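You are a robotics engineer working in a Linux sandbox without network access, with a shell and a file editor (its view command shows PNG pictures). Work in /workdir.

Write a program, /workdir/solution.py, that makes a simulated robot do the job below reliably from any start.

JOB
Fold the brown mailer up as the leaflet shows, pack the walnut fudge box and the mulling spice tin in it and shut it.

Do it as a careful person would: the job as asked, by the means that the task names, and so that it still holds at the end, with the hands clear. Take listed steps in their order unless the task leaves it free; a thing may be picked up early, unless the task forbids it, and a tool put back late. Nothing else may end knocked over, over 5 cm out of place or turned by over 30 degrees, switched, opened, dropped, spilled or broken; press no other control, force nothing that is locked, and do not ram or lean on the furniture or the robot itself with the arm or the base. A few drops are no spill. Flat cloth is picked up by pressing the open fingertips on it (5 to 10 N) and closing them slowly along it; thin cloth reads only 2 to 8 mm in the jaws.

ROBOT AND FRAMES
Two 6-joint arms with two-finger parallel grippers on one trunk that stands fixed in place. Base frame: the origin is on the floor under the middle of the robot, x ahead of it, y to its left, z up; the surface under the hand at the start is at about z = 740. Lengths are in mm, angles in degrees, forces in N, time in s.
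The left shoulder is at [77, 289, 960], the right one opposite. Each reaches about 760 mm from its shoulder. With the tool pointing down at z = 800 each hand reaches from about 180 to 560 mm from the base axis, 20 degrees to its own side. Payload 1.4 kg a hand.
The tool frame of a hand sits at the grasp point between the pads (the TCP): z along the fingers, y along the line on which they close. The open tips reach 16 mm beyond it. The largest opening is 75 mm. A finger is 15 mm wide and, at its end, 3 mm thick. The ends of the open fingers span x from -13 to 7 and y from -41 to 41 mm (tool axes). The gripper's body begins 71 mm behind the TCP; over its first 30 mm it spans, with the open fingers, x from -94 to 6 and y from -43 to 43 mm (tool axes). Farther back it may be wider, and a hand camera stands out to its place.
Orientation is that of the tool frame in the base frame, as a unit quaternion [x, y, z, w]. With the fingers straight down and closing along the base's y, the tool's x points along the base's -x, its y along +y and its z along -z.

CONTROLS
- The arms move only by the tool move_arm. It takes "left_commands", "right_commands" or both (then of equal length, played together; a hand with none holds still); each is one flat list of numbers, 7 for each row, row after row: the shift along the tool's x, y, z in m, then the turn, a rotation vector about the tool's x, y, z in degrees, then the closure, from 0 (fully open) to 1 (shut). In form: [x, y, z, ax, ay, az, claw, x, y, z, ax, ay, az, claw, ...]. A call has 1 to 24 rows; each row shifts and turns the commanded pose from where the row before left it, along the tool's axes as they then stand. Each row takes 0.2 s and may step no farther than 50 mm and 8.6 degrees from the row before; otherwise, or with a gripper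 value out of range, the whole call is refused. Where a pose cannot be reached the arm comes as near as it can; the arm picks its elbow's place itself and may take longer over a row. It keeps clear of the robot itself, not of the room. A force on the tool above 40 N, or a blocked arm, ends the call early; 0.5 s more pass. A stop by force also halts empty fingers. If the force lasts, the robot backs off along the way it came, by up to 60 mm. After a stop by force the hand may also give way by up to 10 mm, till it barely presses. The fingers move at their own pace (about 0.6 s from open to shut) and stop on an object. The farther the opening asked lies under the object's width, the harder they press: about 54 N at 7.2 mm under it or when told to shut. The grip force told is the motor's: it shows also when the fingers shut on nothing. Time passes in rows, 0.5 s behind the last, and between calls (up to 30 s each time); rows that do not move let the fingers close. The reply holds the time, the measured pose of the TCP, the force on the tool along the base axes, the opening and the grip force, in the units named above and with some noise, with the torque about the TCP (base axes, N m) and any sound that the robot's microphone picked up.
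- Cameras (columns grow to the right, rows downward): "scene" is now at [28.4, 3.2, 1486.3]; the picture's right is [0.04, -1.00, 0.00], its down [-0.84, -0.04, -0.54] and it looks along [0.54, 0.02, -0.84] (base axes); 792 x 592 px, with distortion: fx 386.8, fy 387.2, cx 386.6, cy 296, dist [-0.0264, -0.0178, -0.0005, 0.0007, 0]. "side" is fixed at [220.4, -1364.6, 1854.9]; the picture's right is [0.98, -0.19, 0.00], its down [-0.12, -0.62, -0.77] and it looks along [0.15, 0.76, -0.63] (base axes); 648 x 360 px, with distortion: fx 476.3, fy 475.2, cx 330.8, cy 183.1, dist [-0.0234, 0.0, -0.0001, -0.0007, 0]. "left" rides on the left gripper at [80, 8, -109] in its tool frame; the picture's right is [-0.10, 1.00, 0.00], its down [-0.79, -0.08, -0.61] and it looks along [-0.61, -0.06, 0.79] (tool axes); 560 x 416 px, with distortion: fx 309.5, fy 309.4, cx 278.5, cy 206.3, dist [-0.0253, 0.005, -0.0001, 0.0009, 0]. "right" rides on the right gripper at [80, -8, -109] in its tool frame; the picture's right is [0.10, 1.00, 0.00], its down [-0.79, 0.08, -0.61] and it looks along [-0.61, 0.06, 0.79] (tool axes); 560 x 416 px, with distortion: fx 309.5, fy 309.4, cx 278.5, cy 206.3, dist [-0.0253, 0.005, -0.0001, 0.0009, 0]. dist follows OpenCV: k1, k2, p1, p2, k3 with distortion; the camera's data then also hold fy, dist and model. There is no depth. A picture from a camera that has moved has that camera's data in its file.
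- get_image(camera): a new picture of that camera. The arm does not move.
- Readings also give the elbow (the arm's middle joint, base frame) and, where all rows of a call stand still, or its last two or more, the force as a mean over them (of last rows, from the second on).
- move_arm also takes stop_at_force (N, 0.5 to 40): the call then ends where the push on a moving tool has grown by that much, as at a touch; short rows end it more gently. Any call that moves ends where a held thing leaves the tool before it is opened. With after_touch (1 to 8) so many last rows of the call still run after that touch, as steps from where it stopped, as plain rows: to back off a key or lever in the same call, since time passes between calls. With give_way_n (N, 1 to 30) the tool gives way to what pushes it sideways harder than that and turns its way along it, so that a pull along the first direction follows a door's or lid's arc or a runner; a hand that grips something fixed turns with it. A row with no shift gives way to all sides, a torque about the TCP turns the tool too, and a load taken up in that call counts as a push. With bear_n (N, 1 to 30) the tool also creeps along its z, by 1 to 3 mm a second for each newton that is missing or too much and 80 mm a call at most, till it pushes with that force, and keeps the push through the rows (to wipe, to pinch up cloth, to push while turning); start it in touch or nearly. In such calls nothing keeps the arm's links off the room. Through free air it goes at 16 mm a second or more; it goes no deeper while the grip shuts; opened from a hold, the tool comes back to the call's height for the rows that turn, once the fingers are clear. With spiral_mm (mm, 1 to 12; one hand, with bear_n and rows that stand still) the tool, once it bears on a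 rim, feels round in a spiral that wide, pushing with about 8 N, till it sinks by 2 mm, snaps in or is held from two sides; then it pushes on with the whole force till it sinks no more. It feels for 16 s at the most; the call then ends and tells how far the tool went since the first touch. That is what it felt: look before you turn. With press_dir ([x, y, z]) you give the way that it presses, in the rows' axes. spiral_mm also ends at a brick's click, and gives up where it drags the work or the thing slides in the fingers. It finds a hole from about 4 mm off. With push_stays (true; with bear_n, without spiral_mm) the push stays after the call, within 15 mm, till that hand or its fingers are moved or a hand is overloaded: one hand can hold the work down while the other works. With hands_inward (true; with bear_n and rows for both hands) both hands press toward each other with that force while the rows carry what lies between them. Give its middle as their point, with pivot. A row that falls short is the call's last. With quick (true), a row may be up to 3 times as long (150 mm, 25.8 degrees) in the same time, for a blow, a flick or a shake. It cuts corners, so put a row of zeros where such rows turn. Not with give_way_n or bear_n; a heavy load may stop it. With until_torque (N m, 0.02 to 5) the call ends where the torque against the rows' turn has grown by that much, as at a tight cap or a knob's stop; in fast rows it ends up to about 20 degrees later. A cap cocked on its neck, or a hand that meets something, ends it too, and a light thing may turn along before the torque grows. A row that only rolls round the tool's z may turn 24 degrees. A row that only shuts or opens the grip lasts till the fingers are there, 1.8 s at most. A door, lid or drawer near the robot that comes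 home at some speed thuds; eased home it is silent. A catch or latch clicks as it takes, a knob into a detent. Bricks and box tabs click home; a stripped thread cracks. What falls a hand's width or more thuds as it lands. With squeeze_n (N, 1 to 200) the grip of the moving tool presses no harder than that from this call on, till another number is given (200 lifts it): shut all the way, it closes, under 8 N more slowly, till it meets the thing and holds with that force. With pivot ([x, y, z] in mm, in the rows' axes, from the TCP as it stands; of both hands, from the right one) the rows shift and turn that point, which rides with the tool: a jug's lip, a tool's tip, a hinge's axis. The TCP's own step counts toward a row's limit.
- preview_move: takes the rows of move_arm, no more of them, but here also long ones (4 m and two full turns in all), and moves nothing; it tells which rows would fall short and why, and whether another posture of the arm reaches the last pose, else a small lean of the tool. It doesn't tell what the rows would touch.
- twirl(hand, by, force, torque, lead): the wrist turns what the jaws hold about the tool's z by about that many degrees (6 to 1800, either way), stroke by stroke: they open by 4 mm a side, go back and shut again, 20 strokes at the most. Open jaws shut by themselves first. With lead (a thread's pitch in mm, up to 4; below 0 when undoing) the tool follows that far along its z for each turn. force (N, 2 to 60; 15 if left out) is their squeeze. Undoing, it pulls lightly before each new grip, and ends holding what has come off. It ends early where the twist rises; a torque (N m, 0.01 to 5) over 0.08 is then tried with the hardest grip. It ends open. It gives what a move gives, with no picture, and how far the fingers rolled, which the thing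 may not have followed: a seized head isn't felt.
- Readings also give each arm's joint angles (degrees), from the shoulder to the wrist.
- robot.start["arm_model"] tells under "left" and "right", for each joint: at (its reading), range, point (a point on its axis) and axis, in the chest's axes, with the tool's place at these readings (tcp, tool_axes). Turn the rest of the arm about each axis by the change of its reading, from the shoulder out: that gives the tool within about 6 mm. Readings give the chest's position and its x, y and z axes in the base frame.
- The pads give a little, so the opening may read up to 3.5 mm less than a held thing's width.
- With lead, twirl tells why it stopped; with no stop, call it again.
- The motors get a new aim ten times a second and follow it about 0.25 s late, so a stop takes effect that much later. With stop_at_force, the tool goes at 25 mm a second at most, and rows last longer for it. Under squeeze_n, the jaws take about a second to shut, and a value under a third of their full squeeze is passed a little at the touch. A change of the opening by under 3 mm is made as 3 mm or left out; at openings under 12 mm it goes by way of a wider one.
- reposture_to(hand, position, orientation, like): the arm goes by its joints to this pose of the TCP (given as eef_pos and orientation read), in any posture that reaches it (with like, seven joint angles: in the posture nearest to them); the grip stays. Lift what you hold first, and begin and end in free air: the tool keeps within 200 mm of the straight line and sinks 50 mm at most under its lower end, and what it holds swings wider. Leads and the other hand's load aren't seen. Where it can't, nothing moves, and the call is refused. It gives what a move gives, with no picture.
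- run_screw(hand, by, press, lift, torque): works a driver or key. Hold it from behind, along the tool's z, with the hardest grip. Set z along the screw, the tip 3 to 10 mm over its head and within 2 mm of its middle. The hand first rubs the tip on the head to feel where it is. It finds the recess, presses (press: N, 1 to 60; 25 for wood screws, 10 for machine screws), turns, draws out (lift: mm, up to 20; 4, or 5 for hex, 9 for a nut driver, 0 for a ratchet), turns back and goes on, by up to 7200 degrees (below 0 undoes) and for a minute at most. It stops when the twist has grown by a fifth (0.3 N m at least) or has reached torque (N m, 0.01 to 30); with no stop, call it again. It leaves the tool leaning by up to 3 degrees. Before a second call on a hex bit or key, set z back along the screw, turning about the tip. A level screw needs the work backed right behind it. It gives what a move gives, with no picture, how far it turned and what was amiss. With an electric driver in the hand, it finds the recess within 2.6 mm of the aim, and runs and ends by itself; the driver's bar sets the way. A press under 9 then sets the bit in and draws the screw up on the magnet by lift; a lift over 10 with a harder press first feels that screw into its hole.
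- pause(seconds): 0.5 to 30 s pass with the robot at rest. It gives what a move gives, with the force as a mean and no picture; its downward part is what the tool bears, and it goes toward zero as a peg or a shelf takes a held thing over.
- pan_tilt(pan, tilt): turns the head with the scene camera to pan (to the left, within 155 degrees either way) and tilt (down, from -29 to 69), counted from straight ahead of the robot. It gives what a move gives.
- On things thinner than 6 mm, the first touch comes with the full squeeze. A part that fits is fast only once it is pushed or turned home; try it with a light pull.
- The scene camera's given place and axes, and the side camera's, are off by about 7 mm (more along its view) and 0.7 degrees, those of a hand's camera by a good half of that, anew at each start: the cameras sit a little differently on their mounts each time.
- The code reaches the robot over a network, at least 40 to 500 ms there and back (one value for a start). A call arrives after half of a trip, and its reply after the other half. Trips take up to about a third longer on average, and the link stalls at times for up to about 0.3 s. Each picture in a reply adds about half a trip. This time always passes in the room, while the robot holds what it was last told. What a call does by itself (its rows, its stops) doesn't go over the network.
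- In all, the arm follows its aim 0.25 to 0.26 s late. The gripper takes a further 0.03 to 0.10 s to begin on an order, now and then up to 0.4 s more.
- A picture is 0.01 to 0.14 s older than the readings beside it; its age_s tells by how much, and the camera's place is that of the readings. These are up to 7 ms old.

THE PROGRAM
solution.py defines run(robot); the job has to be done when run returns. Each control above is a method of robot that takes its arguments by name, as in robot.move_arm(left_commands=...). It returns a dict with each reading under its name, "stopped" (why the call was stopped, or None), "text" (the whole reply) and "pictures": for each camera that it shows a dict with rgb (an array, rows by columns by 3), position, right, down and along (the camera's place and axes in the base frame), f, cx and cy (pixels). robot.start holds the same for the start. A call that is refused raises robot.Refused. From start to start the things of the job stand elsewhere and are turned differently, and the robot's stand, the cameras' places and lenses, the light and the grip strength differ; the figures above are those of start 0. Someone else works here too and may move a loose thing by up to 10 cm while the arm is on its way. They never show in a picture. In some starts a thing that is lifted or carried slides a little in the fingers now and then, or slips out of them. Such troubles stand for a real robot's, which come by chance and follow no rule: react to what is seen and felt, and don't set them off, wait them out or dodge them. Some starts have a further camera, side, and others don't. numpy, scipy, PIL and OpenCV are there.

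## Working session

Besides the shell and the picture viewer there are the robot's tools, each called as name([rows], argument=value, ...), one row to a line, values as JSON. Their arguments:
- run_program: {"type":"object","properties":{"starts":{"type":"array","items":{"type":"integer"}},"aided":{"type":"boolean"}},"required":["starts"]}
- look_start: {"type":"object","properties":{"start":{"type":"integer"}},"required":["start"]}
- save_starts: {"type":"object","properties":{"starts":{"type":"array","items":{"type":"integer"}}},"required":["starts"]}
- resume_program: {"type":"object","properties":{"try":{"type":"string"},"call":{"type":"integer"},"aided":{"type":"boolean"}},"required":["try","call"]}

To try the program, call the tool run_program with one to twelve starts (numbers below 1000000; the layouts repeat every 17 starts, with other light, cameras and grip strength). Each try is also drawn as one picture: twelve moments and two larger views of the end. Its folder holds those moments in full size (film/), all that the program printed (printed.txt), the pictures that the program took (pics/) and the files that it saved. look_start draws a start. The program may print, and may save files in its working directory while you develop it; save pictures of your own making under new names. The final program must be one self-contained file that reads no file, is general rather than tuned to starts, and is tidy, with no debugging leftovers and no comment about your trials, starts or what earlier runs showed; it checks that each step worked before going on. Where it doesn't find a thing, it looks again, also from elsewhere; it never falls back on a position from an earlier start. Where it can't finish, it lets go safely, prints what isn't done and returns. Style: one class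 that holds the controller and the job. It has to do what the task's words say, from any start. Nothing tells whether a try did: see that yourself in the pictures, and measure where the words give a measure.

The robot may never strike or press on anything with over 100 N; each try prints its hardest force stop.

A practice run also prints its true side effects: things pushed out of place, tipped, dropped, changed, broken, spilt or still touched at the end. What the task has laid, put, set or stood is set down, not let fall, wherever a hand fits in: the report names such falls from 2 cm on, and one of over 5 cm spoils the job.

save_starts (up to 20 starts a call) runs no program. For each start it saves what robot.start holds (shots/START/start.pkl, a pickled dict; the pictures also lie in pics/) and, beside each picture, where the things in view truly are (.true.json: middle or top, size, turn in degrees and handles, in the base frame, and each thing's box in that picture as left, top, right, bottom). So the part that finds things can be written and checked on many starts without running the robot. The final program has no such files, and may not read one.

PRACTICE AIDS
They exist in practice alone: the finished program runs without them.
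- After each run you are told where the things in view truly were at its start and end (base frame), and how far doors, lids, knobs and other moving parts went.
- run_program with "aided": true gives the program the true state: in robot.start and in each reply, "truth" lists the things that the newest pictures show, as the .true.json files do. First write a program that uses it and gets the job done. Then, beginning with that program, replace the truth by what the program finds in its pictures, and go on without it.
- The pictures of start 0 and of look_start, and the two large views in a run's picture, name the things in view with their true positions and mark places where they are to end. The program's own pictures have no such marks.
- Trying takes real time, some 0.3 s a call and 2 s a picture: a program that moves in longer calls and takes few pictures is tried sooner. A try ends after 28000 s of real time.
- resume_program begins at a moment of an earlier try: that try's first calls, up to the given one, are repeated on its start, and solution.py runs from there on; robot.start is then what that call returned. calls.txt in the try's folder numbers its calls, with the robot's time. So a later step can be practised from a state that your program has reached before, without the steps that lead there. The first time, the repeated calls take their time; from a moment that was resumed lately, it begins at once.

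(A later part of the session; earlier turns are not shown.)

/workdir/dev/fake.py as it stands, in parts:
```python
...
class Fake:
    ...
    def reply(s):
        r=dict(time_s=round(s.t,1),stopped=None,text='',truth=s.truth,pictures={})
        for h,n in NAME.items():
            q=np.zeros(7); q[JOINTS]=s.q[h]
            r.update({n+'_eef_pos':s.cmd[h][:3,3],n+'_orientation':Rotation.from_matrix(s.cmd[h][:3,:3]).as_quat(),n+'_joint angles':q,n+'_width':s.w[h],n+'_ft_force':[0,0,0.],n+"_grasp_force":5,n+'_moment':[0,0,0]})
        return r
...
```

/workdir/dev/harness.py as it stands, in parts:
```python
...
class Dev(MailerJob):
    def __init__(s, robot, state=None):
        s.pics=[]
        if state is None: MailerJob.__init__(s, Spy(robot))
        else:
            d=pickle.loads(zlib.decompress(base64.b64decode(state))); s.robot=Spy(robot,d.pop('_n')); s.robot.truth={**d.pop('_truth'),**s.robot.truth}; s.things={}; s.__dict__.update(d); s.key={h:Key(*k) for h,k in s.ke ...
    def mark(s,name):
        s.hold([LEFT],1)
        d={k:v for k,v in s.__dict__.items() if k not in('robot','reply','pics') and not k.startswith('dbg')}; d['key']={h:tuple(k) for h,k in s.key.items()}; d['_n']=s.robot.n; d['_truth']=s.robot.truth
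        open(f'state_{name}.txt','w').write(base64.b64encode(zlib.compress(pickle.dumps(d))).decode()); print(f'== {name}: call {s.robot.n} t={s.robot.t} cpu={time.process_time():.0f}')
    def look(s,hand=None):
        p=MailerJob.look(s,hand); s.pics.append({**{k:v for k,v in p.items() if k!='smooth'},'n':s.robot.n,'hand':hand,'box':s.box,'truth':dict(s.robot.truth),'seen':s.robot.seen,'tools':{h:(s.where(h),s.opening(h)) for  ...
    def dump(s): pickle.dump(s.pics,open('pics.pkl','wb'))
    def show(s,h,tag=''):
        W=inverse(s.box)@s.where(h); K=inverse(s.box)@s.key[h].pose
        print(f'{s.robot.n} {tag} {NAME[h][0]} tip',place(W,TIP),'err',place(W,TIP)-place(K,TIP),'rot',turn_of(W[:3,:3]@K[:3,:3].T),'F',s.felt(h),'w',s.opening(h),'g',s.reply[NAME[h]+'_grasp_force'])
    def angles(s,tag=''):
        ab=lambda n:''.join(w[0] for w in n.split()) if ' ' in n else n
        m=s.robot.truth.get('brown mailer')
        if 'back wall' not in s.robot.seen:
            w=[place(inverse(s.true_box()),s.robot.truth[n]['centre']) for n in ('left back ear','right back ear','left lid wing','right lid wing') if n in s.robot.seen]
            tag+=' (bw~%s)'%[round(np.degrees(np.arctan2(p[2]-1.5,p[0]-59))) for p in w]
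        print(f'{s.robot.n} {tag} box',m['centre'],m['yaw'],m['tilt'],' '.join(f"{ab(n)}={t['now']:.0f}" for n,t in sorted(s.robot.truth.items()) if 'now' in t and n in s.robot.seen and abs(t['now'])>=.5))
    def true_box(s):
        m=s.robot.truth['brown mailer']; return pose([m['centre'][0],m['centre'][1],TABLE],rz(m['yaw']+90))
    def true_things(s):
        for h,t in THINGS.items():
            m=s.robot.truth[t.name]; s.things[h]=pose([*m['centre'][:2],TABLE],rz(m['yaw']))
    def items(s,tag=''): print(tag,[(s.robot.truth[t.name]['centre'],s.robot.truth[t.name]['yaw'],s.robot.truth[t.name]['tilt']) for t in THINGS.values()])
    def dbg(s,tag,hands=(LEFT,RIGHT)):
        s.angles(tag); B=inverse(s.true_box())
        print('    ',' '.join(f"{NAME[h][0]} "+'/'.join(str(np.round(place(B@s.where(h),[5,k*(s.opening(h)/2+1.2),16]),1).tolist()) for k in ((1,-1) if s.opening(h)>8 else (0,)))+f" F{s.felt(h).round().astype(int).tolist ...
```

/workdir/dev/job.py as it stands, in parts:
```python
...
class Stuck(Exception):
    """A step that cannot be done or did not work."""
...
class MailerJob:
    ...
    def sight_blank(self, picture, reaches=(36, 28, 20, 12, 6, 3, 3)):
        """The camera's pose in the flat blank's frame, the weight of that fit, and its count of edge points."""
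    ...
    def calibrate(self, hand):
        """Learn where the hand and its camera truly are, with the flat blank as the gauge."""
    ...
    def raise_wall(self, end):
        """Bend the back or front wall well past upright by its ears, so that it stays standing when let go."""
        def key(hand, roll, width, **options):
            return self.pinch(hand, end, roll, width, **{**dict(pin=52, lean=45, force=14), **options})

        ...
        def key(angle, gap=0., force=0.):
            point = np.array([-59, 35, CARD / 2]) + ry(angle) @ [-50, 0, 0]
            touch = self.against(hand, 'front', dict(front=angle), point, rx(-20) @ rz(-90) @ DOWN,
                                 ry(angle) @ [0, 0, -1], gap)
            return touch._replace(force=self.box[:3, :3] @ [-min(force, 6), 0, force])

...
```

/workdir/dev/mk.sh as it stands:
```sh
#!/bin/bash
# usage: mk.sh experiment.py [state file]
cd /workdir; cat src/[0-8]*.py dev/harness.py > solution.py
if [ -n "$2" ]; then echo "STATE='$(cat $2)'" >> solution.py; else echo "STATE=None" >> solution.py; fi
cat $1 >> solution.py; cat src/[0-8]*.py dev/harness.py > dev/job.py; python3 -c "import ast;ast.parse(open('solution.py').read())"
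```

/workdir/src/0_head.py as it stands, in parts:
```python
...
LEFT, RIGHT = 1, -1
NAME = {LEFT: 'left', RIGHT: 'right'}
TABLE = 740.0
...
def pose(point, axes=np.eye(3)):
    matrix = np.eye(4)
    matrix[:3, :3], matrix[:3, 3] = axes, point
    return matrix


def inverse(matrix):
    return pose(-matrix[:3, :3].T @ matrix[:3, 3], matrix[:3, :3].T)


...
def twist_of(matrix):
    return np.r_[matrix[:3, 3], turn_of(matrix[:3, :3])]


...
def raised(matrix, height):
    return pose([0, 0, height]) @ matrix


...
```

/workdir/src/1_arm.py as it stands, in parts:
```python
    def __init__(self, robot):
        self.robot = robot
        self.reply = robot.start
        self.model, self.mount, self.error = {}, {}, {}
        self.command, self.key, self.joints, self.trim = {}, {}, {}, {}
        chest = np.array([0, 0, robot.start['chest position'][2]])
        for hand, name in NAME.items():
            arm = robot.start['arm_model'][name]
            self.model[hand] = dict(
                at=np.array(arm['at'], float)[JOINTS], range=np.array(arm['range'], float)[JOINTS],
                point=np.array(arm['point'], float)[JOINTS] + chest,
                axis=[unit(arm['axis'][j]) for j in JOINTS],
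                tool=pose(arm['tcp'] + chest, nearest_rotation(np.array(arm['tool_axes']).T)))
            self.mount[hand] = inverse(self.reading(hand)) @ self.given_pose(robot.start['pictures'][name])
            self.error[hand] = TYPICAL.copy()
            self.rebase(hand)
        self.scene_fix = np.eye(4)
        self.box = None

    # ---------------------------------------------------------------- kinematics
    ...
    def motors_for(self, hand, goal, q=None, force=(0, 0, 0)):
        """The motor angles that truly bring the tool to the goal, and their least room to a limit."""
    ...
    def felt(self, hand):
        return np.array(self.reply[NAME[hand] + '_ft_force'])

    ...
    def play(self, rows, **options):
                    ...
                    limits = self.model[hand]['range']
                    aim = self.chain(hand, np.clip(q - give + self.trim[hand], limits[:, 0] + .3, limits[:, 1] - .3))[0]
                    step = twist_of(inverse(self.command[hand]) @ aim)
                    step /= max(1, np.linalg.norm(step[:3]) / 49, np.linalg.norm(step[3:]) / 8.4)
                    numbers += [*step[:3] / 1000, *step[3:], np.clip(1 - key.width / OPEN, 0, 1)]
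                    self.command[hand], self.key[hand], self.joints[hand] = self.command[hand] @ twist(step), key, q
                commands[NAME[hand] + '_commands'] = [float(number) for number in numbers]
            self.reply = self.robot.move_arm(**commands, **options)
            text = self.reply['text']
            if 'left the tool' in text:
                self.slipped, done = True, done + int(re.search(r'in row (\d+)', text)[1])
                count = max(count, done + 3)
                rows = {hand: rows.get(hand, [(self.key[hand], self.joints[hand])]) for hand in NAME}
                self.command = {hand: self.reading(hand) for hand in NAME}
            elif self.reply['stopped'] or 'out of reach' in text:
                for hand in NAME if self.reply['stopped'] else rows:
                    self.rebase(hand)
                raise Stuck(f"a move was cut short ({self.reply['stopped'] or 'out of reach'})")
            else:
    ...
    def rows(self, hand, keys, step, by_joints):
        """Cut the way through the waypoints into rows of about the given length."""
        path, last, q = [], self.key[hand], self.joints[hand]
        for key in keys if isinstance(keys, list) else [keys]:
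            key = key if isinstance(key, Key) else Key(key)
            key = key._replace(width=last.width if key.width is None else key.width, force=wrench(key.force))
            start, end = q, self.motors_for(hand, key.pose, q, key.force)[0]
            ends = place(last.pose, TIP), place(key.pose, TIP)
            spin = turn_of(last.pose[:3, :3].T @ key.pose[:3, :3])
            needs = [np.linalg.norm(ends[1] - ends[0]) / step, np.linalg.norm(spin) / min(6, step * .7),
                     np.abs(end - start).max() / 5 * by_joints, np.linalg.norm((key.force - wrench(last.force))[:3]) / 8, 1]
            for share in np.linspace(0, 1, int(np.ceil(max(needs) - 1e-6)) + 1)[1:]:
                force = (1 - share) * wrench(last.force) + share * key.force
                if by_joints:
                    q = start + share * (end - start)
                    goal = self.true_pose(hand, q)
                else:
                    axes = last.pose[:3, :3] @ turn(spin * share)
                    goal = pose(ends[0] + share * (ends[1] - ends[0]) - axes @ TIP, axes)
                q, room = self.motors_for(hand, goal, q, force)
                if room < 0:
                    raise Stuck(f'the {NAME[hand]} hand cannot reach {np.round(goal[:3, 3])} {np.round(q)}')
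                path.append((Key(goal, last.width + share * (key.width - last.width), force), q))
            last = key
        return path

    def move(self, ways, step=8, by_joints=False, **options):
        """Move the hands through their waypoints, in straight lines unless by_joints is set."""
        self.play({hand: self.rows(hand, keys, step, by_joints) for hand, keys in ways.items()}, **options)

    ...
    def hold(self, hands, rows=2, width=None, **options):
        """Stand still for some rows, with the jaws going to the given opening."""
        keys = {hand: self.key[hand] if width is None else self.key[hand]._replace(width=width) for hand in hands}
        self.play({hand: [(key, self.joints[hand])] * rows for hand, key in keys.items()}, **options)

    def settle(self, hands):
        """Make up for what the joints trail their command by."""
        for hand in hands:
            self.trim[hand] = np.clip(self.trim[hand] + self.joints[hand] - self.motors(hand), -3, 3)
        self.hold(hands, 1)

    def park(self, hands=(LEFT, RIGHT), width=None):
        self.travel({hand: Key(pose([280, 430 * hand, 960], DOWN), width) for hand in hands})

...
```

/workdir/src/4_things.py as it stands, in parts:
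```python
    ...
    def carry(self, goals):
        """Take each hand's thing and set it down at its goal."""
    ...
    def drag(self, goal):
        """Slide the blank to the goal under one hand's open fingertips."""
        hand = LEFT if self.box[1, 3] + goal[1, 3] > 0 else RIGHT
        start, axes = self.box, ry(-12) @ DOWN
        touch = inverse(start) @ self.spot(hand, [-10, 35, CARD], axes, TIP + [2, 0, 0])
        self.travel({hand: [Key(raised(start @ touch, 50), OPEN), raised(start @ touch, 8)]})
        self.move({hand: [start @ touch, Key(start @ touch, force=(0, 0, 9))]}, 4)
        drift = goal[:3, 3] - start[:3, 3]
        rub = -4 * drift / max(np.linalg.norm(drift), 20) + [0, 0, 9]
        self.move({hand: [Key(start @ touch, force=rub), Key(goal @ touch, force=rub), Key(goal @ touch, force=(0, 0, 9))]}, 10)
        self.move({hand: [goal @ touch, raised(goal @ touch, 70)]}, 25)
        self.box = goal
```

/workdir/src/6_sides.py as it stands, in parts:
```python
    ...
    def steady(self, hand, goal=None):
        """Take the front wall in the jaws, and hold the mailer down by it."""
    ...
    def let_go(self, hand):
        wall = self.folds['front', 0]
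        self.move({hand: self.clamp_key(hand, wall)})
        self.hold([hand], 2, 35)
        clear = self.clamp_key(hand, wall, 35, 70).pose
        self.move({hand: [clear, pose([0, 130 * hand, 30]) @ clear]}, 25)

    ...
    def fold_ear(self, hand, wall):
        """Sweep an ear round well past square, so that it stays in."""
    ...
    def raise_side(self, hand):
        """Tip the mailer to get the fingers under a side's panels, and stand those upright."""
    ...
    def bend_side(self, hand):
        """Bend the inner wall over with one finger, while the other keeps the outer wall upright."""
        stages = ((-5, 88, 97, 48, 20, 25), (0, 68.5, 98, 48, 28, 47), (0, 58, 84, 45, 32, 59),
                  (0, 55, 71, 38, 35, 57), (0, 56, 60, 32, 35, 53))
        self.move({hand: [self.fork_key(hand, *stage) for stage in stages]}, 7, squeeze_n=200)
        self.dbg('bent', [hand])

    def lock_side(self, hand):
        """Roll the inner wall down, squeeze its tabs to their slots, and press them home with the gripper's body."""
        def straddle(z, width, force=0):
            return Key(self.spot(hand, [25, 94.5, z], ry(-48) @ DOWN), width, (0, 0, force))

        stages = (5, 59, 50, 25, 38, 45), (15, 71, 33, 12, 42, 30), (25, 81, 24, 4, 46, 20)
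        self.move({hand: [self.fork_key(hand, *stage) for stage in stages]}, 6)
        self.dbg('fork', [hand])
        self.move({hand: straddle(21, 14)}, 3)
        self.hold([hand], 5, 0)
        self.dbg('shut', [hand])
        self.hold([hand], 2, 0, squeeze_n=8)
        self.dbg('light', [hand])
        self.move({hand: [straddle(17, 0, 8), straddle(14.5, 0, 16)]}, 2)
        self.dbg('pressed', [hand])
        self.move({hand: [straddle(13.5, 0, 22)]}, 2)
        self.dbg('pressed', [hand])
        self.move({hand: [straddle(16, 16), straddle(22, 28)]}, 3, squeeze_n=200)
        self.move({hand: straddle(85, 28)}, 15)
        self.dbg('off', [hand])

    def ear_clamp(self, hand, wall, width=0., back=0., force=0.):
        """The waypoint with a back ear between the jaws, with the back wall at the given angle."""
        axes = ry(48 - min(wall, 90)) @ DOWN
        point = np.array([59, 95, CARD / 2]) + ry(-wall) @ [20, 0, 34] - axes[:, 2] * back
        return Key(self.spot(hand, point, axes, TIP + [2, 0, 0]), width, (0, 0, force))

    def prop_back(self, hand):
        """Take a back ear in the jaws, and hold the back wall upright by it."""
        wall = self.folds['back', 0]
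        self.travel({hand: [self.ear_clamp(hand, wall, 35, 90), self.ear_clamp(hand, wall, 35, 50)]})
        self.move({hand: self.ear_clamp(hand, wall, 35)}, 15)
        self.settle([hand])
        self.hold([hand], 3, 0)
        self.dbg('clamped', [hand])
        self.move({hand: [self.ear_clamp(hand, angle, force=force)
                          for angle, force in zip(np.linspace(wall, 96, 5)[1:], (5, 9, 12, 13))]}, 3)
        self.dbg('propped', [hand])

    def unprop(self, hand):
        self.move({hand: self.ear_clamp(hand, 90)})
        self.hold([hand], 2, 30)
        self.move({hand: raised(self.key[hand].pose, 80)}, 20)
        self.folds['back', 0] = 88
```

resume_program(try="047_start9", call=196, aided=true)

```text
start 9: the program ran to its end; ended at 466 s after 19 calls; force stops 0; side effects: gift box left back ear is still touched; gift box right side is still touched; gift box right inner is still touched; gift box right roll is still touched; picture: runs/048_start9/film.png
truly, at the start (base frame, mm): brown mailer middle [405.0, -68.0, 741.0], turned -94.0 degrees; walnut fudge box middle [436.0, 265.0, 750.0], turned -119.0 degrees; brown mailer inside top [409.0, -68.0, 743.0], turned -94.0 degrees; mulling spice tin middle [462.0, -382.0, 749.0], turned -77.0 degrees; brown mailer right outer wall middle [396.0, -198.0, 741.0], turned to -0.0 degrees (shut 90.0, open 0.0); brown mailer right front ear middle [307.0, -183.0, 741.0], turned to -0.0 degrees (shut 90.0, open 0.0); brown mailer right wall top middle [393.0, -233.0, 741.0], turned to 0.0 degrees (shut 90.0, open 0.0); brown mailer right inner wall middle [391.0, -267.0, 741.0], turned to 0.0 degrees (shut 90.0, open 0.0); brown mailer front wall middle [315.0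, -62.0, 741.0], turned to 0.0 degrees (shut 90.0, open 0.0); brown mailer right back ear middle [485.0, -195.0, 741.0], turned to 0.0 degrees (shut 90.0, open 0.0); brown mailer back wall middle [495.0, -74.0, 741.0], turned to -0.0 degrees (shut 90.0, open 0.0); brown mailer right lid wing middle [577.0, -191.0, 741.0], turned to 0.0 degrees (shut 90.0, open 0.0); brown mailer left front ear middle [324.0, 59.0, 741.0], turned to -0.0 degrees (shut 90.0, open 0.0); brown mailer left outer wall middle [414.0, 61.0, 741.0], turned to -0.0 degrees (shut 90.0, open 0.0); brown mailer lid middle [584.0, -81.0, 741.0], turned to -0.0 degrees (shut 90.0, open 0.0); brown mailer left back ear middle [502.0, 47.0, 741.0], turned to 0.0 degrees (shut 90.0, open 0.0)
truly, at the end (base frame, mm): brown mailer middle [402.0, 0.0, 741.0], turned -88.0 degrees; walnut fudge box middle [363.0, 387.0, 750.0], turned -180.0 degrees; brown mailer inside top [406.0, 0.0, 743.0], turned -88.0 degrees; mulling spice tin middle [361.0, -391.0, 749.0], turned 0.0 degrees; brown mailer right outer wall middle [407.0, -98.0, 773.0], turned to 89.7 degrees (shut 90.0, open 0.0); brown mailer right inner wall middle [406.0, -92.0, 775.0], turned to 99.8 degrees (shut 90.0, open 0.0); brown mailer left back ear middle [434.0, 97.0, 774.0], turned to 88.5 degrees (shut 90.0, open 0.0); brown mailer right wall top middle [406.0, -95.0, 805.0], turned to 80.5 degrees (shut 90.0, open 0.0); brown mailer right front ear middle [371.0, -97.0, 774.0], turned to 89.5 degrees (shut 90.0, open 0.0); brown mailer left outer wall middle [397.0, 130.0, 742.0], turned to 0.4 degrees (shut 90.0, open 0.0); brown mailer left front ear middle [363.0, 94.0, 774.0], turned to 87.8 degrees (shut 90.0, open 0.0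); brown mailer left wall top middle [395.0, 165.0, 742.0], turned to 1.0 degrees (shut 90.0, open 0.0); brown mailer left lid wing middle [470.0, 113.0, 862.0], turned to -6.0 degrees (shut 90.0, open 0.0); brown mailer back wall middle [464.0, 3.0, 773.0], turned to 85.2 degrees (shut 90.0, open 0.0); brown mailer left inner wall middle [394.0, 199.0, 743.0], turned to 0.1 degrees (shut 90.0, open 0.0); brown mailer right lid wing middle [482.0, -107.0, 862.0], turned to -11.0 degrees (shut 90.0, open 0.0)
truly, parts that move: brown mailer right outer wall turns from 90 (shut) to 0 (open) degrees: -0 at the start, -0 to 90.4 on the way, 89.7 at the end; brown mailer right front ear turns from 90 (shut) to 0 (open) degrees: -0 at the start, -0 to 90.1 on the way, 89.5 at the end; brown mailer right wall top turns from 90 (shut) to 0 (open) degrees: 0 at the start, 0 to 80.5 on the way, 80.5 at the end; brown mailer right inner wall turns from 90 (shut) to 0 (open) degrees: 0 at the start, 0 to 111.3 on the way, 99.8 at the end; brown mailer front wall turns from 90 (shut) to 0 (open) degrees: 0 at the start, 0 to 88.1 on the way, 84.6 at the end; brown mailer right back ear turns from 90 (shut) to 0 (open) degrees: 0 at the start, 0 to 96.3 on the way, 89.5 at the end; brown mailer back wall turns from 90 (shut) to 0 (open) degrees: -0 at the start, -0 to 91.6 on the way, 85.2 at the end; brown mailer right lid wing turns from 90 (shut) to 0 (open) degrees: 0 at the start, -11 to 0 on the way, -11 at the end
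 l [27.8,93.8,19.3] F[-4,2,12] w2 g31
198 ease box [399.0, 2.0, 741.0] -91.0 0 bw=90 lbe=91 lfe=88 llw=-6 low=0 lwt=1 rbe=90 rfe=89 riw=53 rlw=-11 row=89 rwt=47
     l [26.2,94.6,20.6] F[-3,2,8] w2 g30
199 ease box [398.0, 2.0, 741.0] -91.0 0 bw=87 lbe=91 lfe=88 llw=-6 low=0 lwt=1 rbe=90 rfe=89 riw=53 rlw=-11 row=89 rwt=48
     l [27.6,94.8,22.2] F[-3,1,7] w2 g30
200 fork box [398.0, 2.0, 741.0] -91.0 0 bw=87 lbe=91 lfe=88 llw=-6 low=0 lwt=1 rbe=90 rfe=90 riw=62 rlw=-11 row=90 rwt=58
     r [9.3,-58.6,52.0]/[10.5,-101.3,31.2] F[-1,-1,3] w45 g0
201 fork box [399.0, 2.0, 741.0] -91.0 0 bw=87 lbe=91 lfe=88 llw=-6 low=0 lwt=1 rbe=89 rfe=89 riw=70 rlw=-11 row=87 rwt=68
     r [12.3,-64.3,40.5]/[13.1,-102.0,28.0] F[-2,-2,2] w37 g0
202 fork box [400.0, 2.0, 741.0] -90.0 0 bw=87 lbe=90 lfe=88 llw=-6 low=0 lwt=1 rbe=89 rfe=89 riw=81 rlw=-11 row=88 rwt=72
     r [15.1,-71.9,32.5]/[15.1,-102.3,25.7] F[-2,1,2] w29 g1
203 fork box [403.0, 0.0, 742.0] -88.0 0 bw=87 lbe=88 lfe=88 llw=-6 low=0 lwt=1 rbe=89 rfe=89 riw=92 rlw=-11 row=89 rwt=75
     r [19.2,-79.6,22.5]/[18.4,-102.9,20.7] F[0,-1,1] w21 g1
  [204] stopped in row 3 (right hand): the held thing left the tool; the commanded pose is now the measured one
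206 shut box [403.0, 0.0, 742.0] -88.0 0 bw=85 lbe=89 lfe=88 llw=-6 lwt=1 rbe=90 rfe=90 riw=111 rlw=-11 row=90 rwt=69
     r [19.3,-89.9,19.8]/[19.0,-100.9,19.8] F[0,1,2] w9 g59
== shut: call 207 t=459.7 cpu=0
208 light box [403.0, 0.0, 741.0] -88.0 0 bw=85 lbe=89 lfe=88 llw=-6 lwt=1 rbe=90 rfe=90 riw=111 rlw=-11 row=90 rwt=69
     r [19.0,-89.4,19.6]/[18.7,-101.0,19.6] F[2,1,3] w9 g10
209 press box [402.0, 0.0, 741.0] -88.0 0 bw=85 lbe=89 lfe=88 llw=-6 lwt=1 rbe=90 rfe=90 riw=111 rlw=-11 row=90 rwt=69
     r [20.5,-88.8,18.8]/[20.2,-100.6,18.7] F[-1,0,10] w9 g7
210 press box [402.0, 0.0, 741.0] -88.0 0 bw=85 lbe=89 lfe=88 llw=-6 lwt=1 rbe=90 rfe=90 riw=109 row=90 rwt=71
     r [21.0,-88.5,17.4]/[20.6,-100.6,17.4] F[0,-1,12] w10 g8
211 press box [402.0, 0.0, 742.0] -88.0 0 bw=85 lbe=88 lfe=88 llw=-6 lwt=1 rbe=90 rfe=90 riw=106 row=90 rwt=74
     r [21.1,-87.9,16.4]/[20.8,-99.7,16.3] F[-2,2,22] w9 g8
  [212] heard: click, click
212 press box [402.0, 0.0, 741.0] -88.0 0 bw=85 lbe=88 lfe=88 llw=-6 lwt=1 rbe=90 rfe=90 riw=100 row=90 rwt=80
     r [19.6,-88.9,14.4]/[19.3,-100.6,14.2] F[-1,1,22] w9 g8
213 press box [402.0, 0.0, 742.0] -88.0 0 bw=85 lbe=88 lfe=88 llw=-6 lwt=1 rbe=90 rfe=90 riw=100 row=90 rwt=80
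     r [19.6,-88.5,13.3]/[19.3,-100.3,13.2] F[-1,3,25] w9 g8
```

```bash
cd /workdir
python3 dev/sheet.py 048 2 2>&1 | tail -1 || python3 dev/sheet.py 048_start9 2; cat dev/sheet.py
```

```text
import sys,glob,cv2,numpy as np
d=sys.argv[1]; fs=sorted(glob.glob(f'/workdir/runs/{d}*/pics/*.png')); sel=[fs[int(i)] for i in sys.argv[3:]] or fs; cols=int(sys.argv[2])
ims=[]
for f in sel:
    im=cv2.imread(f)
    if 'scene' in f: im=cv2.resize(im[130:130+277,210:210+373],(560,416),interpolation=cv2.INTER_CUBIC)
    im=cv2.resize(im,(560,416)); im=(255*(im/255.)**.8).astype(np.uint8); cv2.putText(im,f.split('/')[-1][:-4],(5,15),0,.5,(0,255,255),1); ims.append(im)
while len(ims)%cols: ims.append(ims[0]*0)
cv2.imwrite('/workdir/tmp/a.png',np.vstack([np.hstack(ims[i:i+cols]) for i in range(0,len(ims),cols)]))
```

View /workdir/tmp/a.png

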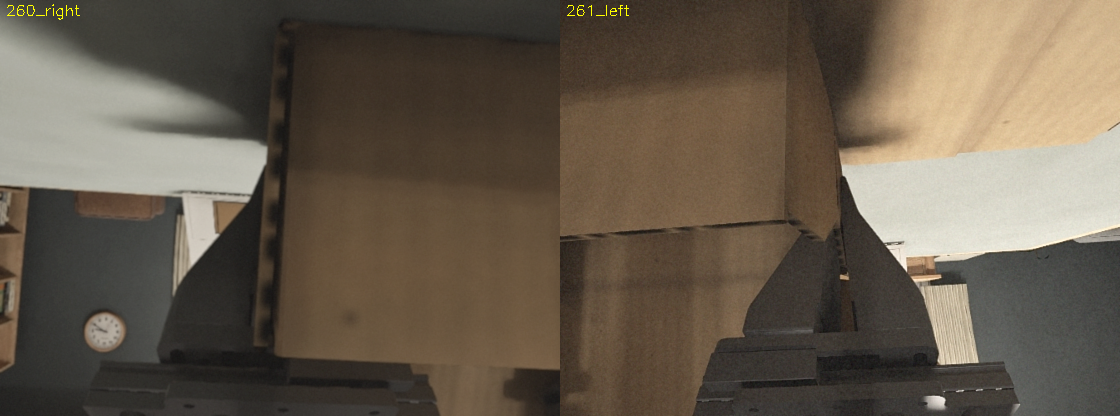

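```bash
cd /workdir && tail -12 runs/026_start9/solution.py | grep -v '^STATE' | cut -c1-250; echo; tail -4 runs/036_start9/solution.py | grep -v '^STATE'| cut -c1-250; python3 - <<'E'
import json
for n in range(17):
    T=json.load(open(f'/workdir/shots/{n}/pics/000_scene.true.json'))['things']; d={t['name']:t for t in T}
    print(n,[(d[k]['centre'][:2],d[k]['yaw']) for k in ('brown mailer','walnut fudge box','mulling spice tin') if k in d])
E
```

```text
    for k in range(3):
        j.move({h:[K(h,-2.8 if k==0 else -1.5,w[h],ask=w[h]-10)]*4 for h in H},squeeze_n=10); show('sq'); w={h:j.opening(h)+1 for h in H}
        top=(24,50,50)[k]
        j.move({h:K(h,top,w[h],ask=w[h]-12) for h in H},5); show(top)
        j.move({h:[K(h,top,75)]*3+[K(h,-1.5,(75,75,70)[k])] for h in H}); show('back')
        a=j.robot.truth['back wall']['now']; w={h:min(70,12+59*np.cos(np.radians(a))) for h in H}
    j.mark('b3')
    j.move({h:[K(h,0,x,45) for x in np.arange(65,24,-5)] for h in H},squeeze_n=20); show('shut'); j.look()
    for top in (20,40,50):
        j.move({h:K(h,top,25,45) for h in H},5); show(top)
    j.look(); j.robot.pause(seconds=9); show('dwell')
    j.move({h:[K(h,50,45,45),K(h,20,45,45)] for h in H}); show('rest'); j.dump()

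    j=Dev(robot,STATE)
    for end in (1,-1):
        j.raise_wall(end); j.park(); j.look(); j.angles('parked'); j.box=j.true_box(); j.mark('w%d'%end)
    j.dump()
0 [([371.0, -37.0], -75.0), ([422.0, 274.0], -93.0), ([411.0, -343.0], -93.0)]
1 [([370.0, 121.0], -83.0), ([399.0, 478.0], -88.0), ([443.0, -190.0], -102.0)]
2 [([407.0, 55.0], -110.0), ([489.0, 379.0], -78.0), ([482.0, -251.0], -80.0)]
3 [([419.0, -17.0], -72.0), ([482.0, 275.0], -78.0), ([489.0, -351.0], -96.0)]
4 [([272.0, -24.0], -107.0), ([328.0, 281.0], -102.0), ([344.0, -349.0], -73.0)]
5 [([413.0, -81.0], -98.0), ([437.0, 274.0], -103.0), ([479.0, -360.0], -97.0)]
6 [([427.0, 8.0], -85.0), ([492.0, 307.0], -92.0), ([454.0, -302.0], -99.0)]
7 [([393.0, 77.0], -70.0), ([396.0, 364.0], -81.0), ([414.0, -250.0], -60.0)]
8 [([320.0, 95.0], -61.0), ([373.0, 409.0], -83.0), ([393.0, -192.0], -68.0)]
9 [([405.0, -68.0], -94.0), ([436.0, 265.0], -119.0), ([462.0, -382.0], -77.0)]
10 [([329.0, 90.0], -58.0), ([350.0, 386.0], -90.0), ([342.0, -267.0], -98.0)]
11 [([319.0, 28.0], -129.0), ([363.0, 383.0], -102.0), ([357.0, -271.0], -78.0)]
12 [([325.0, 164.0], -85.0), ([372.0, 461.0], -97.0), ([345.0, -169.0], -118.0)]
13 [([303.0, -9.0], -91.0), ([345.0, 327.0], -78.0), ([355.0, -322.0], -82.0)]
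14 [([449.0, -8.0], -80.0), ([451.0, 338.0], -81.0), ([464.0, -319.0], -83.0)]
15 [([282.0, -49.0], -109.0), ([312.0, 255.0], -90.0), ([316.0, -357.0], -82.0)]
16 [([333.0, 18.0], -67.0), ([362.0, 380.0], -79.0), ([371.0, -276.0], -96.0)]
```

```bash
cd /workdir && sed -n '/^def run/,$p' runs/026_start9/solution.py | head -12 | cut -c1-250; cat runs/026_start9/printed.txt | head -8 | cut -c1-200; grep -n "t=" runs/0{16,26,36,42}_start9/printed.txt | cut -c1-120
```

```text
def run(robot):
    j=Dev(robot,STATE); j.box=pose([405.2,-68.2,TABLE],rz(-4.1)); j.true_things()
    j.carry({h:pose([360,390*h,TABLE]) for h in NAME}); j.park(); j.look(); j.items('parked')
    j.drag(pose([385,0,TABLE])); j.park(); p=j.look(); j.angles('dragged')
    cam,w,n=j.sight_blank(p); j.box=p['pose']@inverse(cam); print(n,twist_of(j.box))
    j.box=j.true_box(); j.mark('std')
    H=list(NAME); end=1
    def show(tag):
        j.angles(tag); print('    ',[(np.round(place(inverse(j.box)@j.where(h),[5,-end*h*(j.opening(h)/2+1.2),16]),1).tolist(),j.felt(h).round().tolist(),j.opening(h),j.reply[NAME[h]+'_grasp_force']) for h in H])
    K=lambda h,*a,**k: j.pinch(h,end,*a,**k)
    j.travel({h:[K(h,-3,75,lift=70,force=0),K(h,-3,75,lift=8,force=0)] for h in H}); j.settle(H)
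    j.move({h:[K(h,-3,75,lift=0,force=0),K(h,-3,75)] for h in H},3); show('down')
parked [([363.0, 387.0, 750.0], -180.0, 0), ([361.0, -391.0, 749.0], 0.0, 0)]
91 dragged box [394.0, -29.0, 742.0] -95.0 0 
339 [394.5 -28.8 739.9   0.1   0.1  -5.1]
== std: call 92 t=176.2 cpu=1
95 down box [394.0, -29.0, 742.0] -95.0 0 
     [([47.8, 120.6, 2.7], [-2.0, 2.0, 22.0], 74.3, 0.1), ([48.7, -121.3, 2.4], [-5.0, -3.0, 23.0], 74.5, 0.1)]
96 sq box [394.0, -29.0, 742.0] -95.0 0 
     [([56.4, 118.8, 2.0], [4.0, -0.0, 18.0], 60.3, 2.6), ([56.5, -118.1, 2.8], [2.0, 0.0, 19.0], 60.5, 1.4)]
runs/016_start9/printed.txt:9:== cal: call 73 t=138.6 cpu=8
runs/026_start9/printed.txt:4:== std: call 92 t=176.2 cpu=1
runs/026_start9/printed.txt:25:== b3: call 105 t=208.5 cpu=1
runs/026_start9/printed.txt:32:110 50 box [380.0, -28.0, 742.0] -95.0 0 bw=61 lbe=-1 lwt=1 lid=-1 rbe=1
runs/026_start9/printed.txt:34:112 dwell box [380.0, -28.0, 742.0] -95.0 0 bw=61 lbe=-1 lwt=1 lid=-1 rbe=1
runs/026_start9/printed.txt:36:113 rest box [380.0, -28.0, 742.0] -96.0 1 bw=30 lbe=1 lwt=1 lid=-1 rbe=1
runs/036_start9/printed.txt:9:104 regrip box [396.0, -27.0, 741.0] -97.0 0 bw=54 lbe=1 llw=-6 lwt=1 lid=-2 rbe=3
runs/036_start9/printed.txt:11:105 regrip box [398.0, -29.0, 742.0] -96.0 0 bw=49 lbe=25 llw=-6 lwt=1 rbe=6 rlw=-2 rwt=1
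runs/036_start9/printed.txt:13:106 over box [399.0, -30.0, 747.0] -96.0 1 bw=130 lbe=12 llw=-11 low=-8 lwt=7 rbe=3 rlw=-
runs/036_start9/printed.txt:15:108 loose box [399.0, -30.0, 742.0] -96.0 0 bw=72 lbe=11 llw=-6 low=1 lwt=1 lid=1 riw=0 r
runs/036_start9/printed.txt:17:111 parked (bw~[79, 72, 71, 70]) box [399.0, -30.0, 742.0] -96.0 0 lbe=11 lfe=0 llw=-6 lo
runs/036_start9/printed.txt:18:== w1: call 112 t=234.9 cpu=1
runs/036_start9/printed.txt:19:116 up box [398.0, -29.0, 741.0] -96.0 0 bw=72 fw=31 lbe=11 lfe=0 low=0 lwt=1 rfe=1 riw=0
runs/036_start9/printed.txt:21:117 top box [398.0, -29.0, 741.0] -96.0 0 bw=66 fw=43 lbe=11 lfe=0 low=0 lwt=1 rfe=1 riw=
runs/036_start9/printed.txt:23:118 regrip box [398.0, -29.0, 742.0] -96.0 0 bw=66 fw=43 lbe=11 lfe=3 lwt=1 rfe=1 riw=0 r
runs/036_start9/printed.txt:25:119 regrip box [398.0, -29.0, 742.0] -96.0 0 bw=66 fw=44 lbe=11 lfe=4 lwt=1 rfe=5 riw=0 r
runs/036_start9/printed.txt:28:121 over box [397.0, -29.0, 742.0] -96.0 0 bw=66 fw=130 lbe=10 lfe=-5 liw=0 lwt=1 rfe=-5 
runs/036_start9/printed.txt:30:123 loose box [399.0, -29.0, 741.0] -96.0 0 bw=66 fw=75 lbe=10 lfe=2 liw=0 lwt=1 riw=1 rw
runs/036_start9/printed.txt:32:126 parked (bw~[75, 68, 65, 65]) box [399.0, -29.0, 742.0] -96.0 0 lbe=10 lfe=2 liw=0 llw
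runs/036_start9/printed.txt:33:== w-1: call 127 t=279.8 cpu=1
runs/042_start9/printed.txt:1:116 up box [397.0, -29.0, 742.0] -96.0 0 bw=71 fw=8 lbe=10 lfe=0 lwt=1 rfe=1 riw=0 rwt=1
runs/042_start9/printed.txt:3:119 up box [397.0, -29.0, 741.0] -96.0 0 bw=71 fw=42 lbe=10 lfe=0 lwt=1 rfe=1 riw=0 rwt=1
runs/042_start9/printed.txt:5:120 top box [397.0, -29.0, 741.0] -96.0 0 bw=65 fw=55 lbe=10 lfe=0 lwt=1 rfe=1 riw=0 rwt=1
runs/042_start9/printed.txt:7:121 regrip box [397.0, -29.0, 741.0] -96.0 0 bw=65 fw=56 lbe=10 lfe=0 lwt=1 rfe=1 riw=0 rw
runs/042_start9/printed.txt:9:122 regrip box [397.0, -29.0, 742.0] -96.0 0 bw=65 fw=46 lbe=10 lfe=5 lwt=1 rfe=5 riw=0 rw
runs/042_start9/printed.txt:11:123 over box [397.0, -29.0, 742.0] -96.0 0 bw=65 fw=131 lbe=10 lfe=-5 lwt=1 rfe=-4 riw=0 
runs/042_start9/printed.txt:13:124 loose box [397.0, -29.0, 743.0] -96.0 1 bw=65 fw=131 lbe=10 lfe=-6 low=1 lwt=1 rfe=-3
runs/042_start9/printed.txt:15:127 press box [398.0, -28.0, 742.0] -95.0 0 bw=65 fw=140 lbe=10 lfe=-13 lwt=1 rfe=-5 rwt=
runs/042_start9/printed.txt:17:128 dwelt box [398.0, -28.0, 742.0] -95.0 0 bw=65 fw=141 lbe=10 lfe=-14 lwt=1 rfe=-10 rwt
runs/042_start9/printed.txt:20:131 off box [399.0, -28.0, 742.0] -96.0 0 bw=65 fw=131 lbe=10 lfe=-5 llw=-6 lwt=1 rfe=-1 
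runs/042_start9/printed.txt:22:132 loose box [399.0, -27.0, 741.0] -97.0 0 bw=65 fw=84 lbe=10 lfe=1 lwt=1 rfe=-1 rlw=-11
runs/042_start9/printed.txt:24:134 parked box [399.0, -26.0, 742.0] -97.0 0 bw=65 fw=84 lfe=1 rfe=-1 riw=0 rlw=-11 rwt=1
runs/042_start9/printed.txt:25:== walls: call 135 t=300.5 cpu=1
runs/042_start9/printed.txt:26:143 steady box [400.0, -3.0, 741.0] -91.0 0 bw=65 fw=87 lbe=10 lfe=1 rfe=-1 riw=0 rlw=-11
runs/042_start9/printed.txt:28:145 ear box [400.0, -2.0, 741.0] -91.0 0 bw=64 fw=87 lbe=153 lfe=1 llw=-6 lwt=1 rfe=-1 rw
runs/042_start9/printed.txt:30:147 loose box [400.0, -2.0, 741.0] -91.0 0 bw=64 fw=87 lbe=86 lfe=1 llw=-6 lwt=1 rfe=-1 r
runs/042_start9/printed.txt:32:149 ear box [400.0, -2.0, 741.0] -91.0 0 bw=64 fw=87 lbe=86 lfe=156 lwt=1 rfe=-1 riw=0 rw
runs/042_start9/printed.txt:34:151 loose box [400.0, -2.0, 741.0] -91.0 0 bw=64 fw=87 lbe=86 lfe=88 lwt=1 rfe=-1 riw=0 r
runs/042_start9/printed.txt:36:155 free box [400.0, -1.0, 741.0] -90.0 0 bw=64 fw=84 lbe=86 lfe=88 rfe=-1 riw=0 rlw=-11 
runs/042_start9/printed.txt:37:161 steady box [399.0, 0.0, 742.0] -90.0 0 bw=64 fw=87 lbe=86 lfe=88 lwt=1 rfe=-1 riw=0 r
runs/042_start9/printed.txt:39:163 ear box [399.0, 0.0, 741.0] -90.0 0 bw=59 fw=86 lbe=86 lfe=88 lwt=1 rbe=158 rfe=-1 rl
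runs/042_start9/printed.txt:41:165 loose box [399.0, 0.0, 742.0] -90.0 0 bw=59 fw=86 lbe=86 lfe=88 lwt=1 rbe=89 rfe=-1 r
runs/042_start9/printed.txt:43:167 ear box [399.0, 0.0, 742.0] -90.0 0 bw=59 fw=86 lbe=86 lfe=88 lwt=1 rbe=89 rfe=150 ri
runs/042_start9/printed.txt:45:169 loose box [399.0, 0.0, 742.0] -90.0 0 bw=59 fw=86 lbe=86 lfe=88 lwt=1 rbe=89 rfe=84 r
runs/042_start9/printed.txt:47:173 free box [399.0, 0.0, 741.0] -90.0 0 bw=59 fw=84 lbe=86 lfe=88 llw=-6 lwt=1 rbe=89 rf
runs/042_start9/printed.txt:48:== ears: call 174 t=397.5 cpu=2
runs/042_start9/printed.txt:49:179 clamped box [399.0, -1.0, 742.0] -90.0 0 bw=59 fw=84 lbe=89 lfe=88 llw=-6 lwt=1 rbe=8
runs/042_start9/printed.txt:51:180 propped box [400.0, -1.0, 742.0] -89.0 0 bw=81 fw=84 lbe=89 lfe=88 llw=-6 lwt=1 rbe=8
runs/042_start9/printed.txt:53:== prop: call 181 t=412.7 cpu=2
runs/042_start9/printed.txt:54:184 tilt box [403.0, -4.0, 747.0] -84.0 2 bw=78 fw=84 lbe=83 lfe=88 llw=-6 low=2 lwt=1 ri
runs/042_start9/printed.txt:56:186 under box [411.0, 13.0, 742.0] -86.0 0 bw=82 fw=84 lbe=91 lfe=88 llw=-6 low=1 lwt=1 r
runs/042_start9/printed.txt:58:187 side box [410.0, 15.0, 741.0] -87.0 0 bw=82 lbe=92 lfe=88 llw=-6 low=1 lwt=1 rbe=89 r
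runs/042_start9/printed.txt:60:== up: call 188 t=426.4 cpu=2
runs/042_start9/printed.txt:61:189 fork box [409.0, 15.0, 742.0] -88.0 0 bw=82 lbe=92 lfe=88 llw=-6 low=1 lwt=1 rbe=89 r
runs/042_start9/printed.txt:63:190 fork box [403.0, 17.0, 741.0] -91.0 0 bw=83 lbe=95 lfe=88 llw=-6 low=0 lwt=1 rbe=91 r
runs/042_start9/printed.txt:65:191 fork box [384.0, 32.0, 741.0] -103.0 0 bw=83 lbe=106 lfe=88 llw=-6 lwt=1 rbe=106 rfe=
runs/042_start9/printed.txt:67:192 fork box [384.0, 32.0, 741.0] -103.0 0 bw=83 lbe=106 lfe=88 llw=-6 lwt=1 rbe=106 rfe=
runs/042_start9/printed.txt:71:195 fork box [386.0, 28.0, 742.0] -100.0 0 bw=83 lbe=103 lfe=88 llw=-6 lwt=1 rbe=89 rfe=8
runs/042_start9/printed.txt:74:197 fork box [391.0, 13.0, 741.0] -94.0 0 bw=84 lbe=96 lfe=88 llw=-6 low=0 lwt=1 rbe=89 r
runs/042_start9/printed.txt:76:198 fork box [391.0, 10.0, 741.0] -94.0 0 bw=84 lbe=95 lfe=88 llw=-6 low=0 lwt=1 rbe=89 r
runs/042_start9/printed.txt:78:200 shut box [391.0, 10.0, 741.0] -94.0 0 bw=84 lbe=95 lfe=88 llw=-6 low=0 lwt=1 rbe=90 r
runs/042_start9/printed.txt:80:== rolled: call 204 t=444.7 cpu=2
```

```bash
cd /workdir && python3 - <<'E'
p='src/6_sides.py'; s=open(p).read()
old=s[s.index("        self.move({hand: straddle(21, 14)}, 3)"):s.index("        self.move({hand: straddle(85, 28)}, 15)")]
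new='''        self.move({hand: straddle(22, 14)}, 3)
        self.hold([hand], 5, 0)
        self.dbg('shut', [hand])
        self.hold([hand], 2, 0, squeeze_n=7)
        self.heard = ''
        for z, force in (18, 6), (15.5, 11), (14, 15), (12, 18):
            self.move({hand: straddle(z, 0, force)}, 2)
            self.dbg('pressed', [hand])
            if 'click' in self.heard or self.felt(hand)[2] > 28:
                break
        self.move({hand: [straddle(16, 16), straddle(22, 28)]}, 3, squeeze_n=200)
'''
s=s.replace(old,new)
old=s[s.index("        self.move({hand: [self.ear_clamp(hand, angle, force=force)"):s.index("    def unprop")]
new='''        self.move({hand: [self.ear_clamp(hand, angle, force=force)
                          for angle, force in zip(np.linspace(wall, 95, 5)[1:], (4, 7, 9, 10))]}, 3)
        self.dbg('propped', [hand])
        self.move({hand: self.ear_clamp(hand, 85, force=3)}, 2)
        self.dbg('eased', [hand])

'''
s=s.replace(old,new); open(p,'w').write(s)
p='src/1_arm.py'; s=open(p).read()
s=s.replace("""            text = self.reply['text']
""","""            text = self.reply['text']
            self.heard += ''.join(re.findall(r'heard: (.*)', text))
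"""); open(p,'w').write(s)
p='src/0_head.py'; s=open(p).read()
s=s.replace("        self.box = None\n","        self.box, self.things, self.folds = None, {}, {}\n        self.heard, self.slipped = '', False\n"); open(p,'w').write(s)
p='dev/harness.py'; s=open(p).read()
s=s.replace("s.things={}; s.__dict__","s.things={}; s.heard=''; s.folds={}; s.__dict__"); open(p,'w').write(s)
p='src/4_things.py'; s=open(p).read()
s=s.replace("        self.move({hand: [goal @ touch, raised(goal @ touch, 70)]}, 25)\n","        self.show(hand, 'drag')\n        self.angles()\n        self.settle([hand])\n        self.show(hand, 'drag')\n        self.angles()\n        self.move({hand: [goal @ touch, raised(goal @ touch, 70)]}, 25)\n")
s=s.replace("        drift = goal","        self.show(hand, 'touch')\n        drift = goal"); open(p,'w').write(s)
E
cat > dev/e26.py <<'E'
def run(robot):
    j=Dev(robot)
    try: job(j)
    except Stuck as e: print('STUCK',e); j.dbg('stuck')
    j.dump()
def job(j):
    j.park(); p=j.look(); j.box=j.true_box(); j.true_things()
    cam,w,n=j.sight_blank(p); j.scene_fix=j.box@cam@inverse(p['pose'])
    for h in NAME: j.calibrate(h); print('cal',j.dbg_cal[4])
    j.look(); j.box=j.true_box(); j.true_things(); j.mark('cal')
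    j.carry({h:pose([360,390*h,TABLE]) for h in NAME}); j.park(); j.look(); j.items('parked')
    goal=pose([np.clip(380,j.box[0,3]-90,j.box[0,3]+70),0,TABLE])
    for k in range(3):
        j.drag(goal); j.park(); j.look(); j.angles('dragged'); j.box=j.true_box(); e=twist_of(inverse(goal)@j.box)
        if np.abs(e[:2]).max()<20 and abs(e[5])<5: break
    j.mark('std')
    for end in (1,-1):
        j.raise_wall(end); j.park(); j.look(); j.angles('parked'); j.box=j.true_box(); j.mark('w%d'%end)
    j.folds={('front',0):j.robot.truth['front wall']['now']+3,('back',0):66}
    for h in (LEFT,RIGHT):
        j.steady(-h,pose([400,0,TABLE]) if h==LEFT else None); j.dbg('steady',[-h])
        for wall in ('back','front'): j.fold_ear(h,wall)
        j.park([h]); j.let_go(-h); j.look(); j.angles('free'); j.box=j.true_box()
    j.mark('ears'); h=RIGHT; j.folds['back',0]=60
    j.steady(-h); j.raise_side(h); j.bend_side(h); j.let_go(-h); j.prop_back(-h); j.mark('propped'); j.lock_side(h); j.unprop(-h); j.park([-h]); j.angles('free'); j.box=j.true_box(); j.mark('side1')
    if 'click' not in j.heard: return
    h=LEFT; j.steady(-h,pose([400,0,TABLE])); j.raise_side(h); j.bend_side(h); j.mark('bent2'); j.lock_side(h); j.let_go(-h); j.park(); j.look(); j.angles('free'); j.box=j.true_box(); j.mark('side2')
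E
dev/mk.sh dev/e26.py && for n in 0 8 14; do python3 dev/fake.py $n 2>&1 | tail -2 | cut -c1-200; done
```

```text
    ^^^^^^^^^^
AttributeError: 'Dev' object has no attribute 'heard'
    ^^^^^^^^^^
AttributeError: 'Dev' object has no attribute 'heard'
    ^^^^^^^^^^
AttributeError: 'Dev' object has no attribute 'heard'
```

```bash
cd /workdir && grep -n "self.box = None" -A2 src/*.py; grep -n "scene_fix" src/0_head.py src/1_arm.py
```

```text
src/1_arm.py:18:        self.box = None
src/1_arm.py-19-
src/1_arm.py-20-    # ---------------------------------------------------------------- kinematics
src/1_arm.py:17:        self.scene_fix = np.eye(4)
```

```bash
cd /workdir && python3 - <<'E'
p='src/1_arm.py'; s=open(p).read()
s=s.replace("        self.box = None\n","        self.box, self.things, self.folds = None, {}, {}\n        self.heard, self.slipped = '', False\n"); open(p,'w').write(s)
E
dev/mk.sh dev/e26.py && for n in 0 8 14; do python3 dev/fake.py $n 2>&1 | tail -3 | cut -c1-200; done
```

```text
STUCK the right hand cannot reach [392.  -1. 785.] [ 40.  35. 138. -37.  98. 118.]
58 stuck box [371.0, -37.0, 741.0] -75.0 0 
     l [27.7,475.9,204.1] F[0,0,0] w0 g5 r [58.7,60.5,109.2]/[-3.9,55.3,63.9] F[0,0,0] w75 g5
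STUCK the left hand cannot reach [322. 236. 774.] [ 23.  25. 175. -68.  93. -51.]
111 stuck box [320.0, 95.0, 741.0] -61.0 0 
     l [89.0,136.2,13.1]/[36.3,137.9,-9.6] F[0,0,0] w55 g5 r [29.4,-126.9,-14.5]/[82.6,-127.1,6.9] F[0,0,0] w55 g5
STUCK the left hand cannot reach [411. 120. 697.] [ 43.  95.  30.  88. 120. -36.]
27 stuck box [449.0, -8.0, 741.0] -80.0 0 
     l [14.7,30.5,98.9]/[-28.6,93.2,112.1] F[0,0,0] w75 g5 r [-238.2,-347.0,204.1]/[-251.7,-423.2,204.0] F[0,0,0] w75 g5
```

```bash
cd /workdir && python3 - <<'E'
p='src/1_arm.py'; s=open(p).read()
s=s.replace("""            start, end = q, self.motors_for(hand, key.pose, q, key.force)[0]
""","""            start, (end, room) = q, self.motors_for(hand, key.pose, q, key.force)
            if room < 0 and by_joints:
                end, room = self.motors_for(hand, key.pose, None, key.force)
            if room < 0:
                raise Stuck(f'the {NAME[hand]} hand cannot reach {np.round(key.pose[:3, 3])} {np.round(end)}')
"""); open(p,'w').write(s)
E
dev/mk.sh dev/e26.py && for n in 14; do python3 dev/fake.py $n 2>&1 | tail -3 | cut -c1-200; done
```

```text
STUCK the right hand cannot reach [ 555. -113.  827.] [ 16.  81.  10.  89.  59. -83.]
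107 stuck box [449.0, -8.0, 741.0] -80.0 0 
     l [-89.0,499.6,204.0]/[-102.4,423.3,204.1] F[0,0,0] w75 g5 r [-238.2,-347.0,204.1]/[-251.7,-423.2,204.0] F[0,0,0] w75 g5
```

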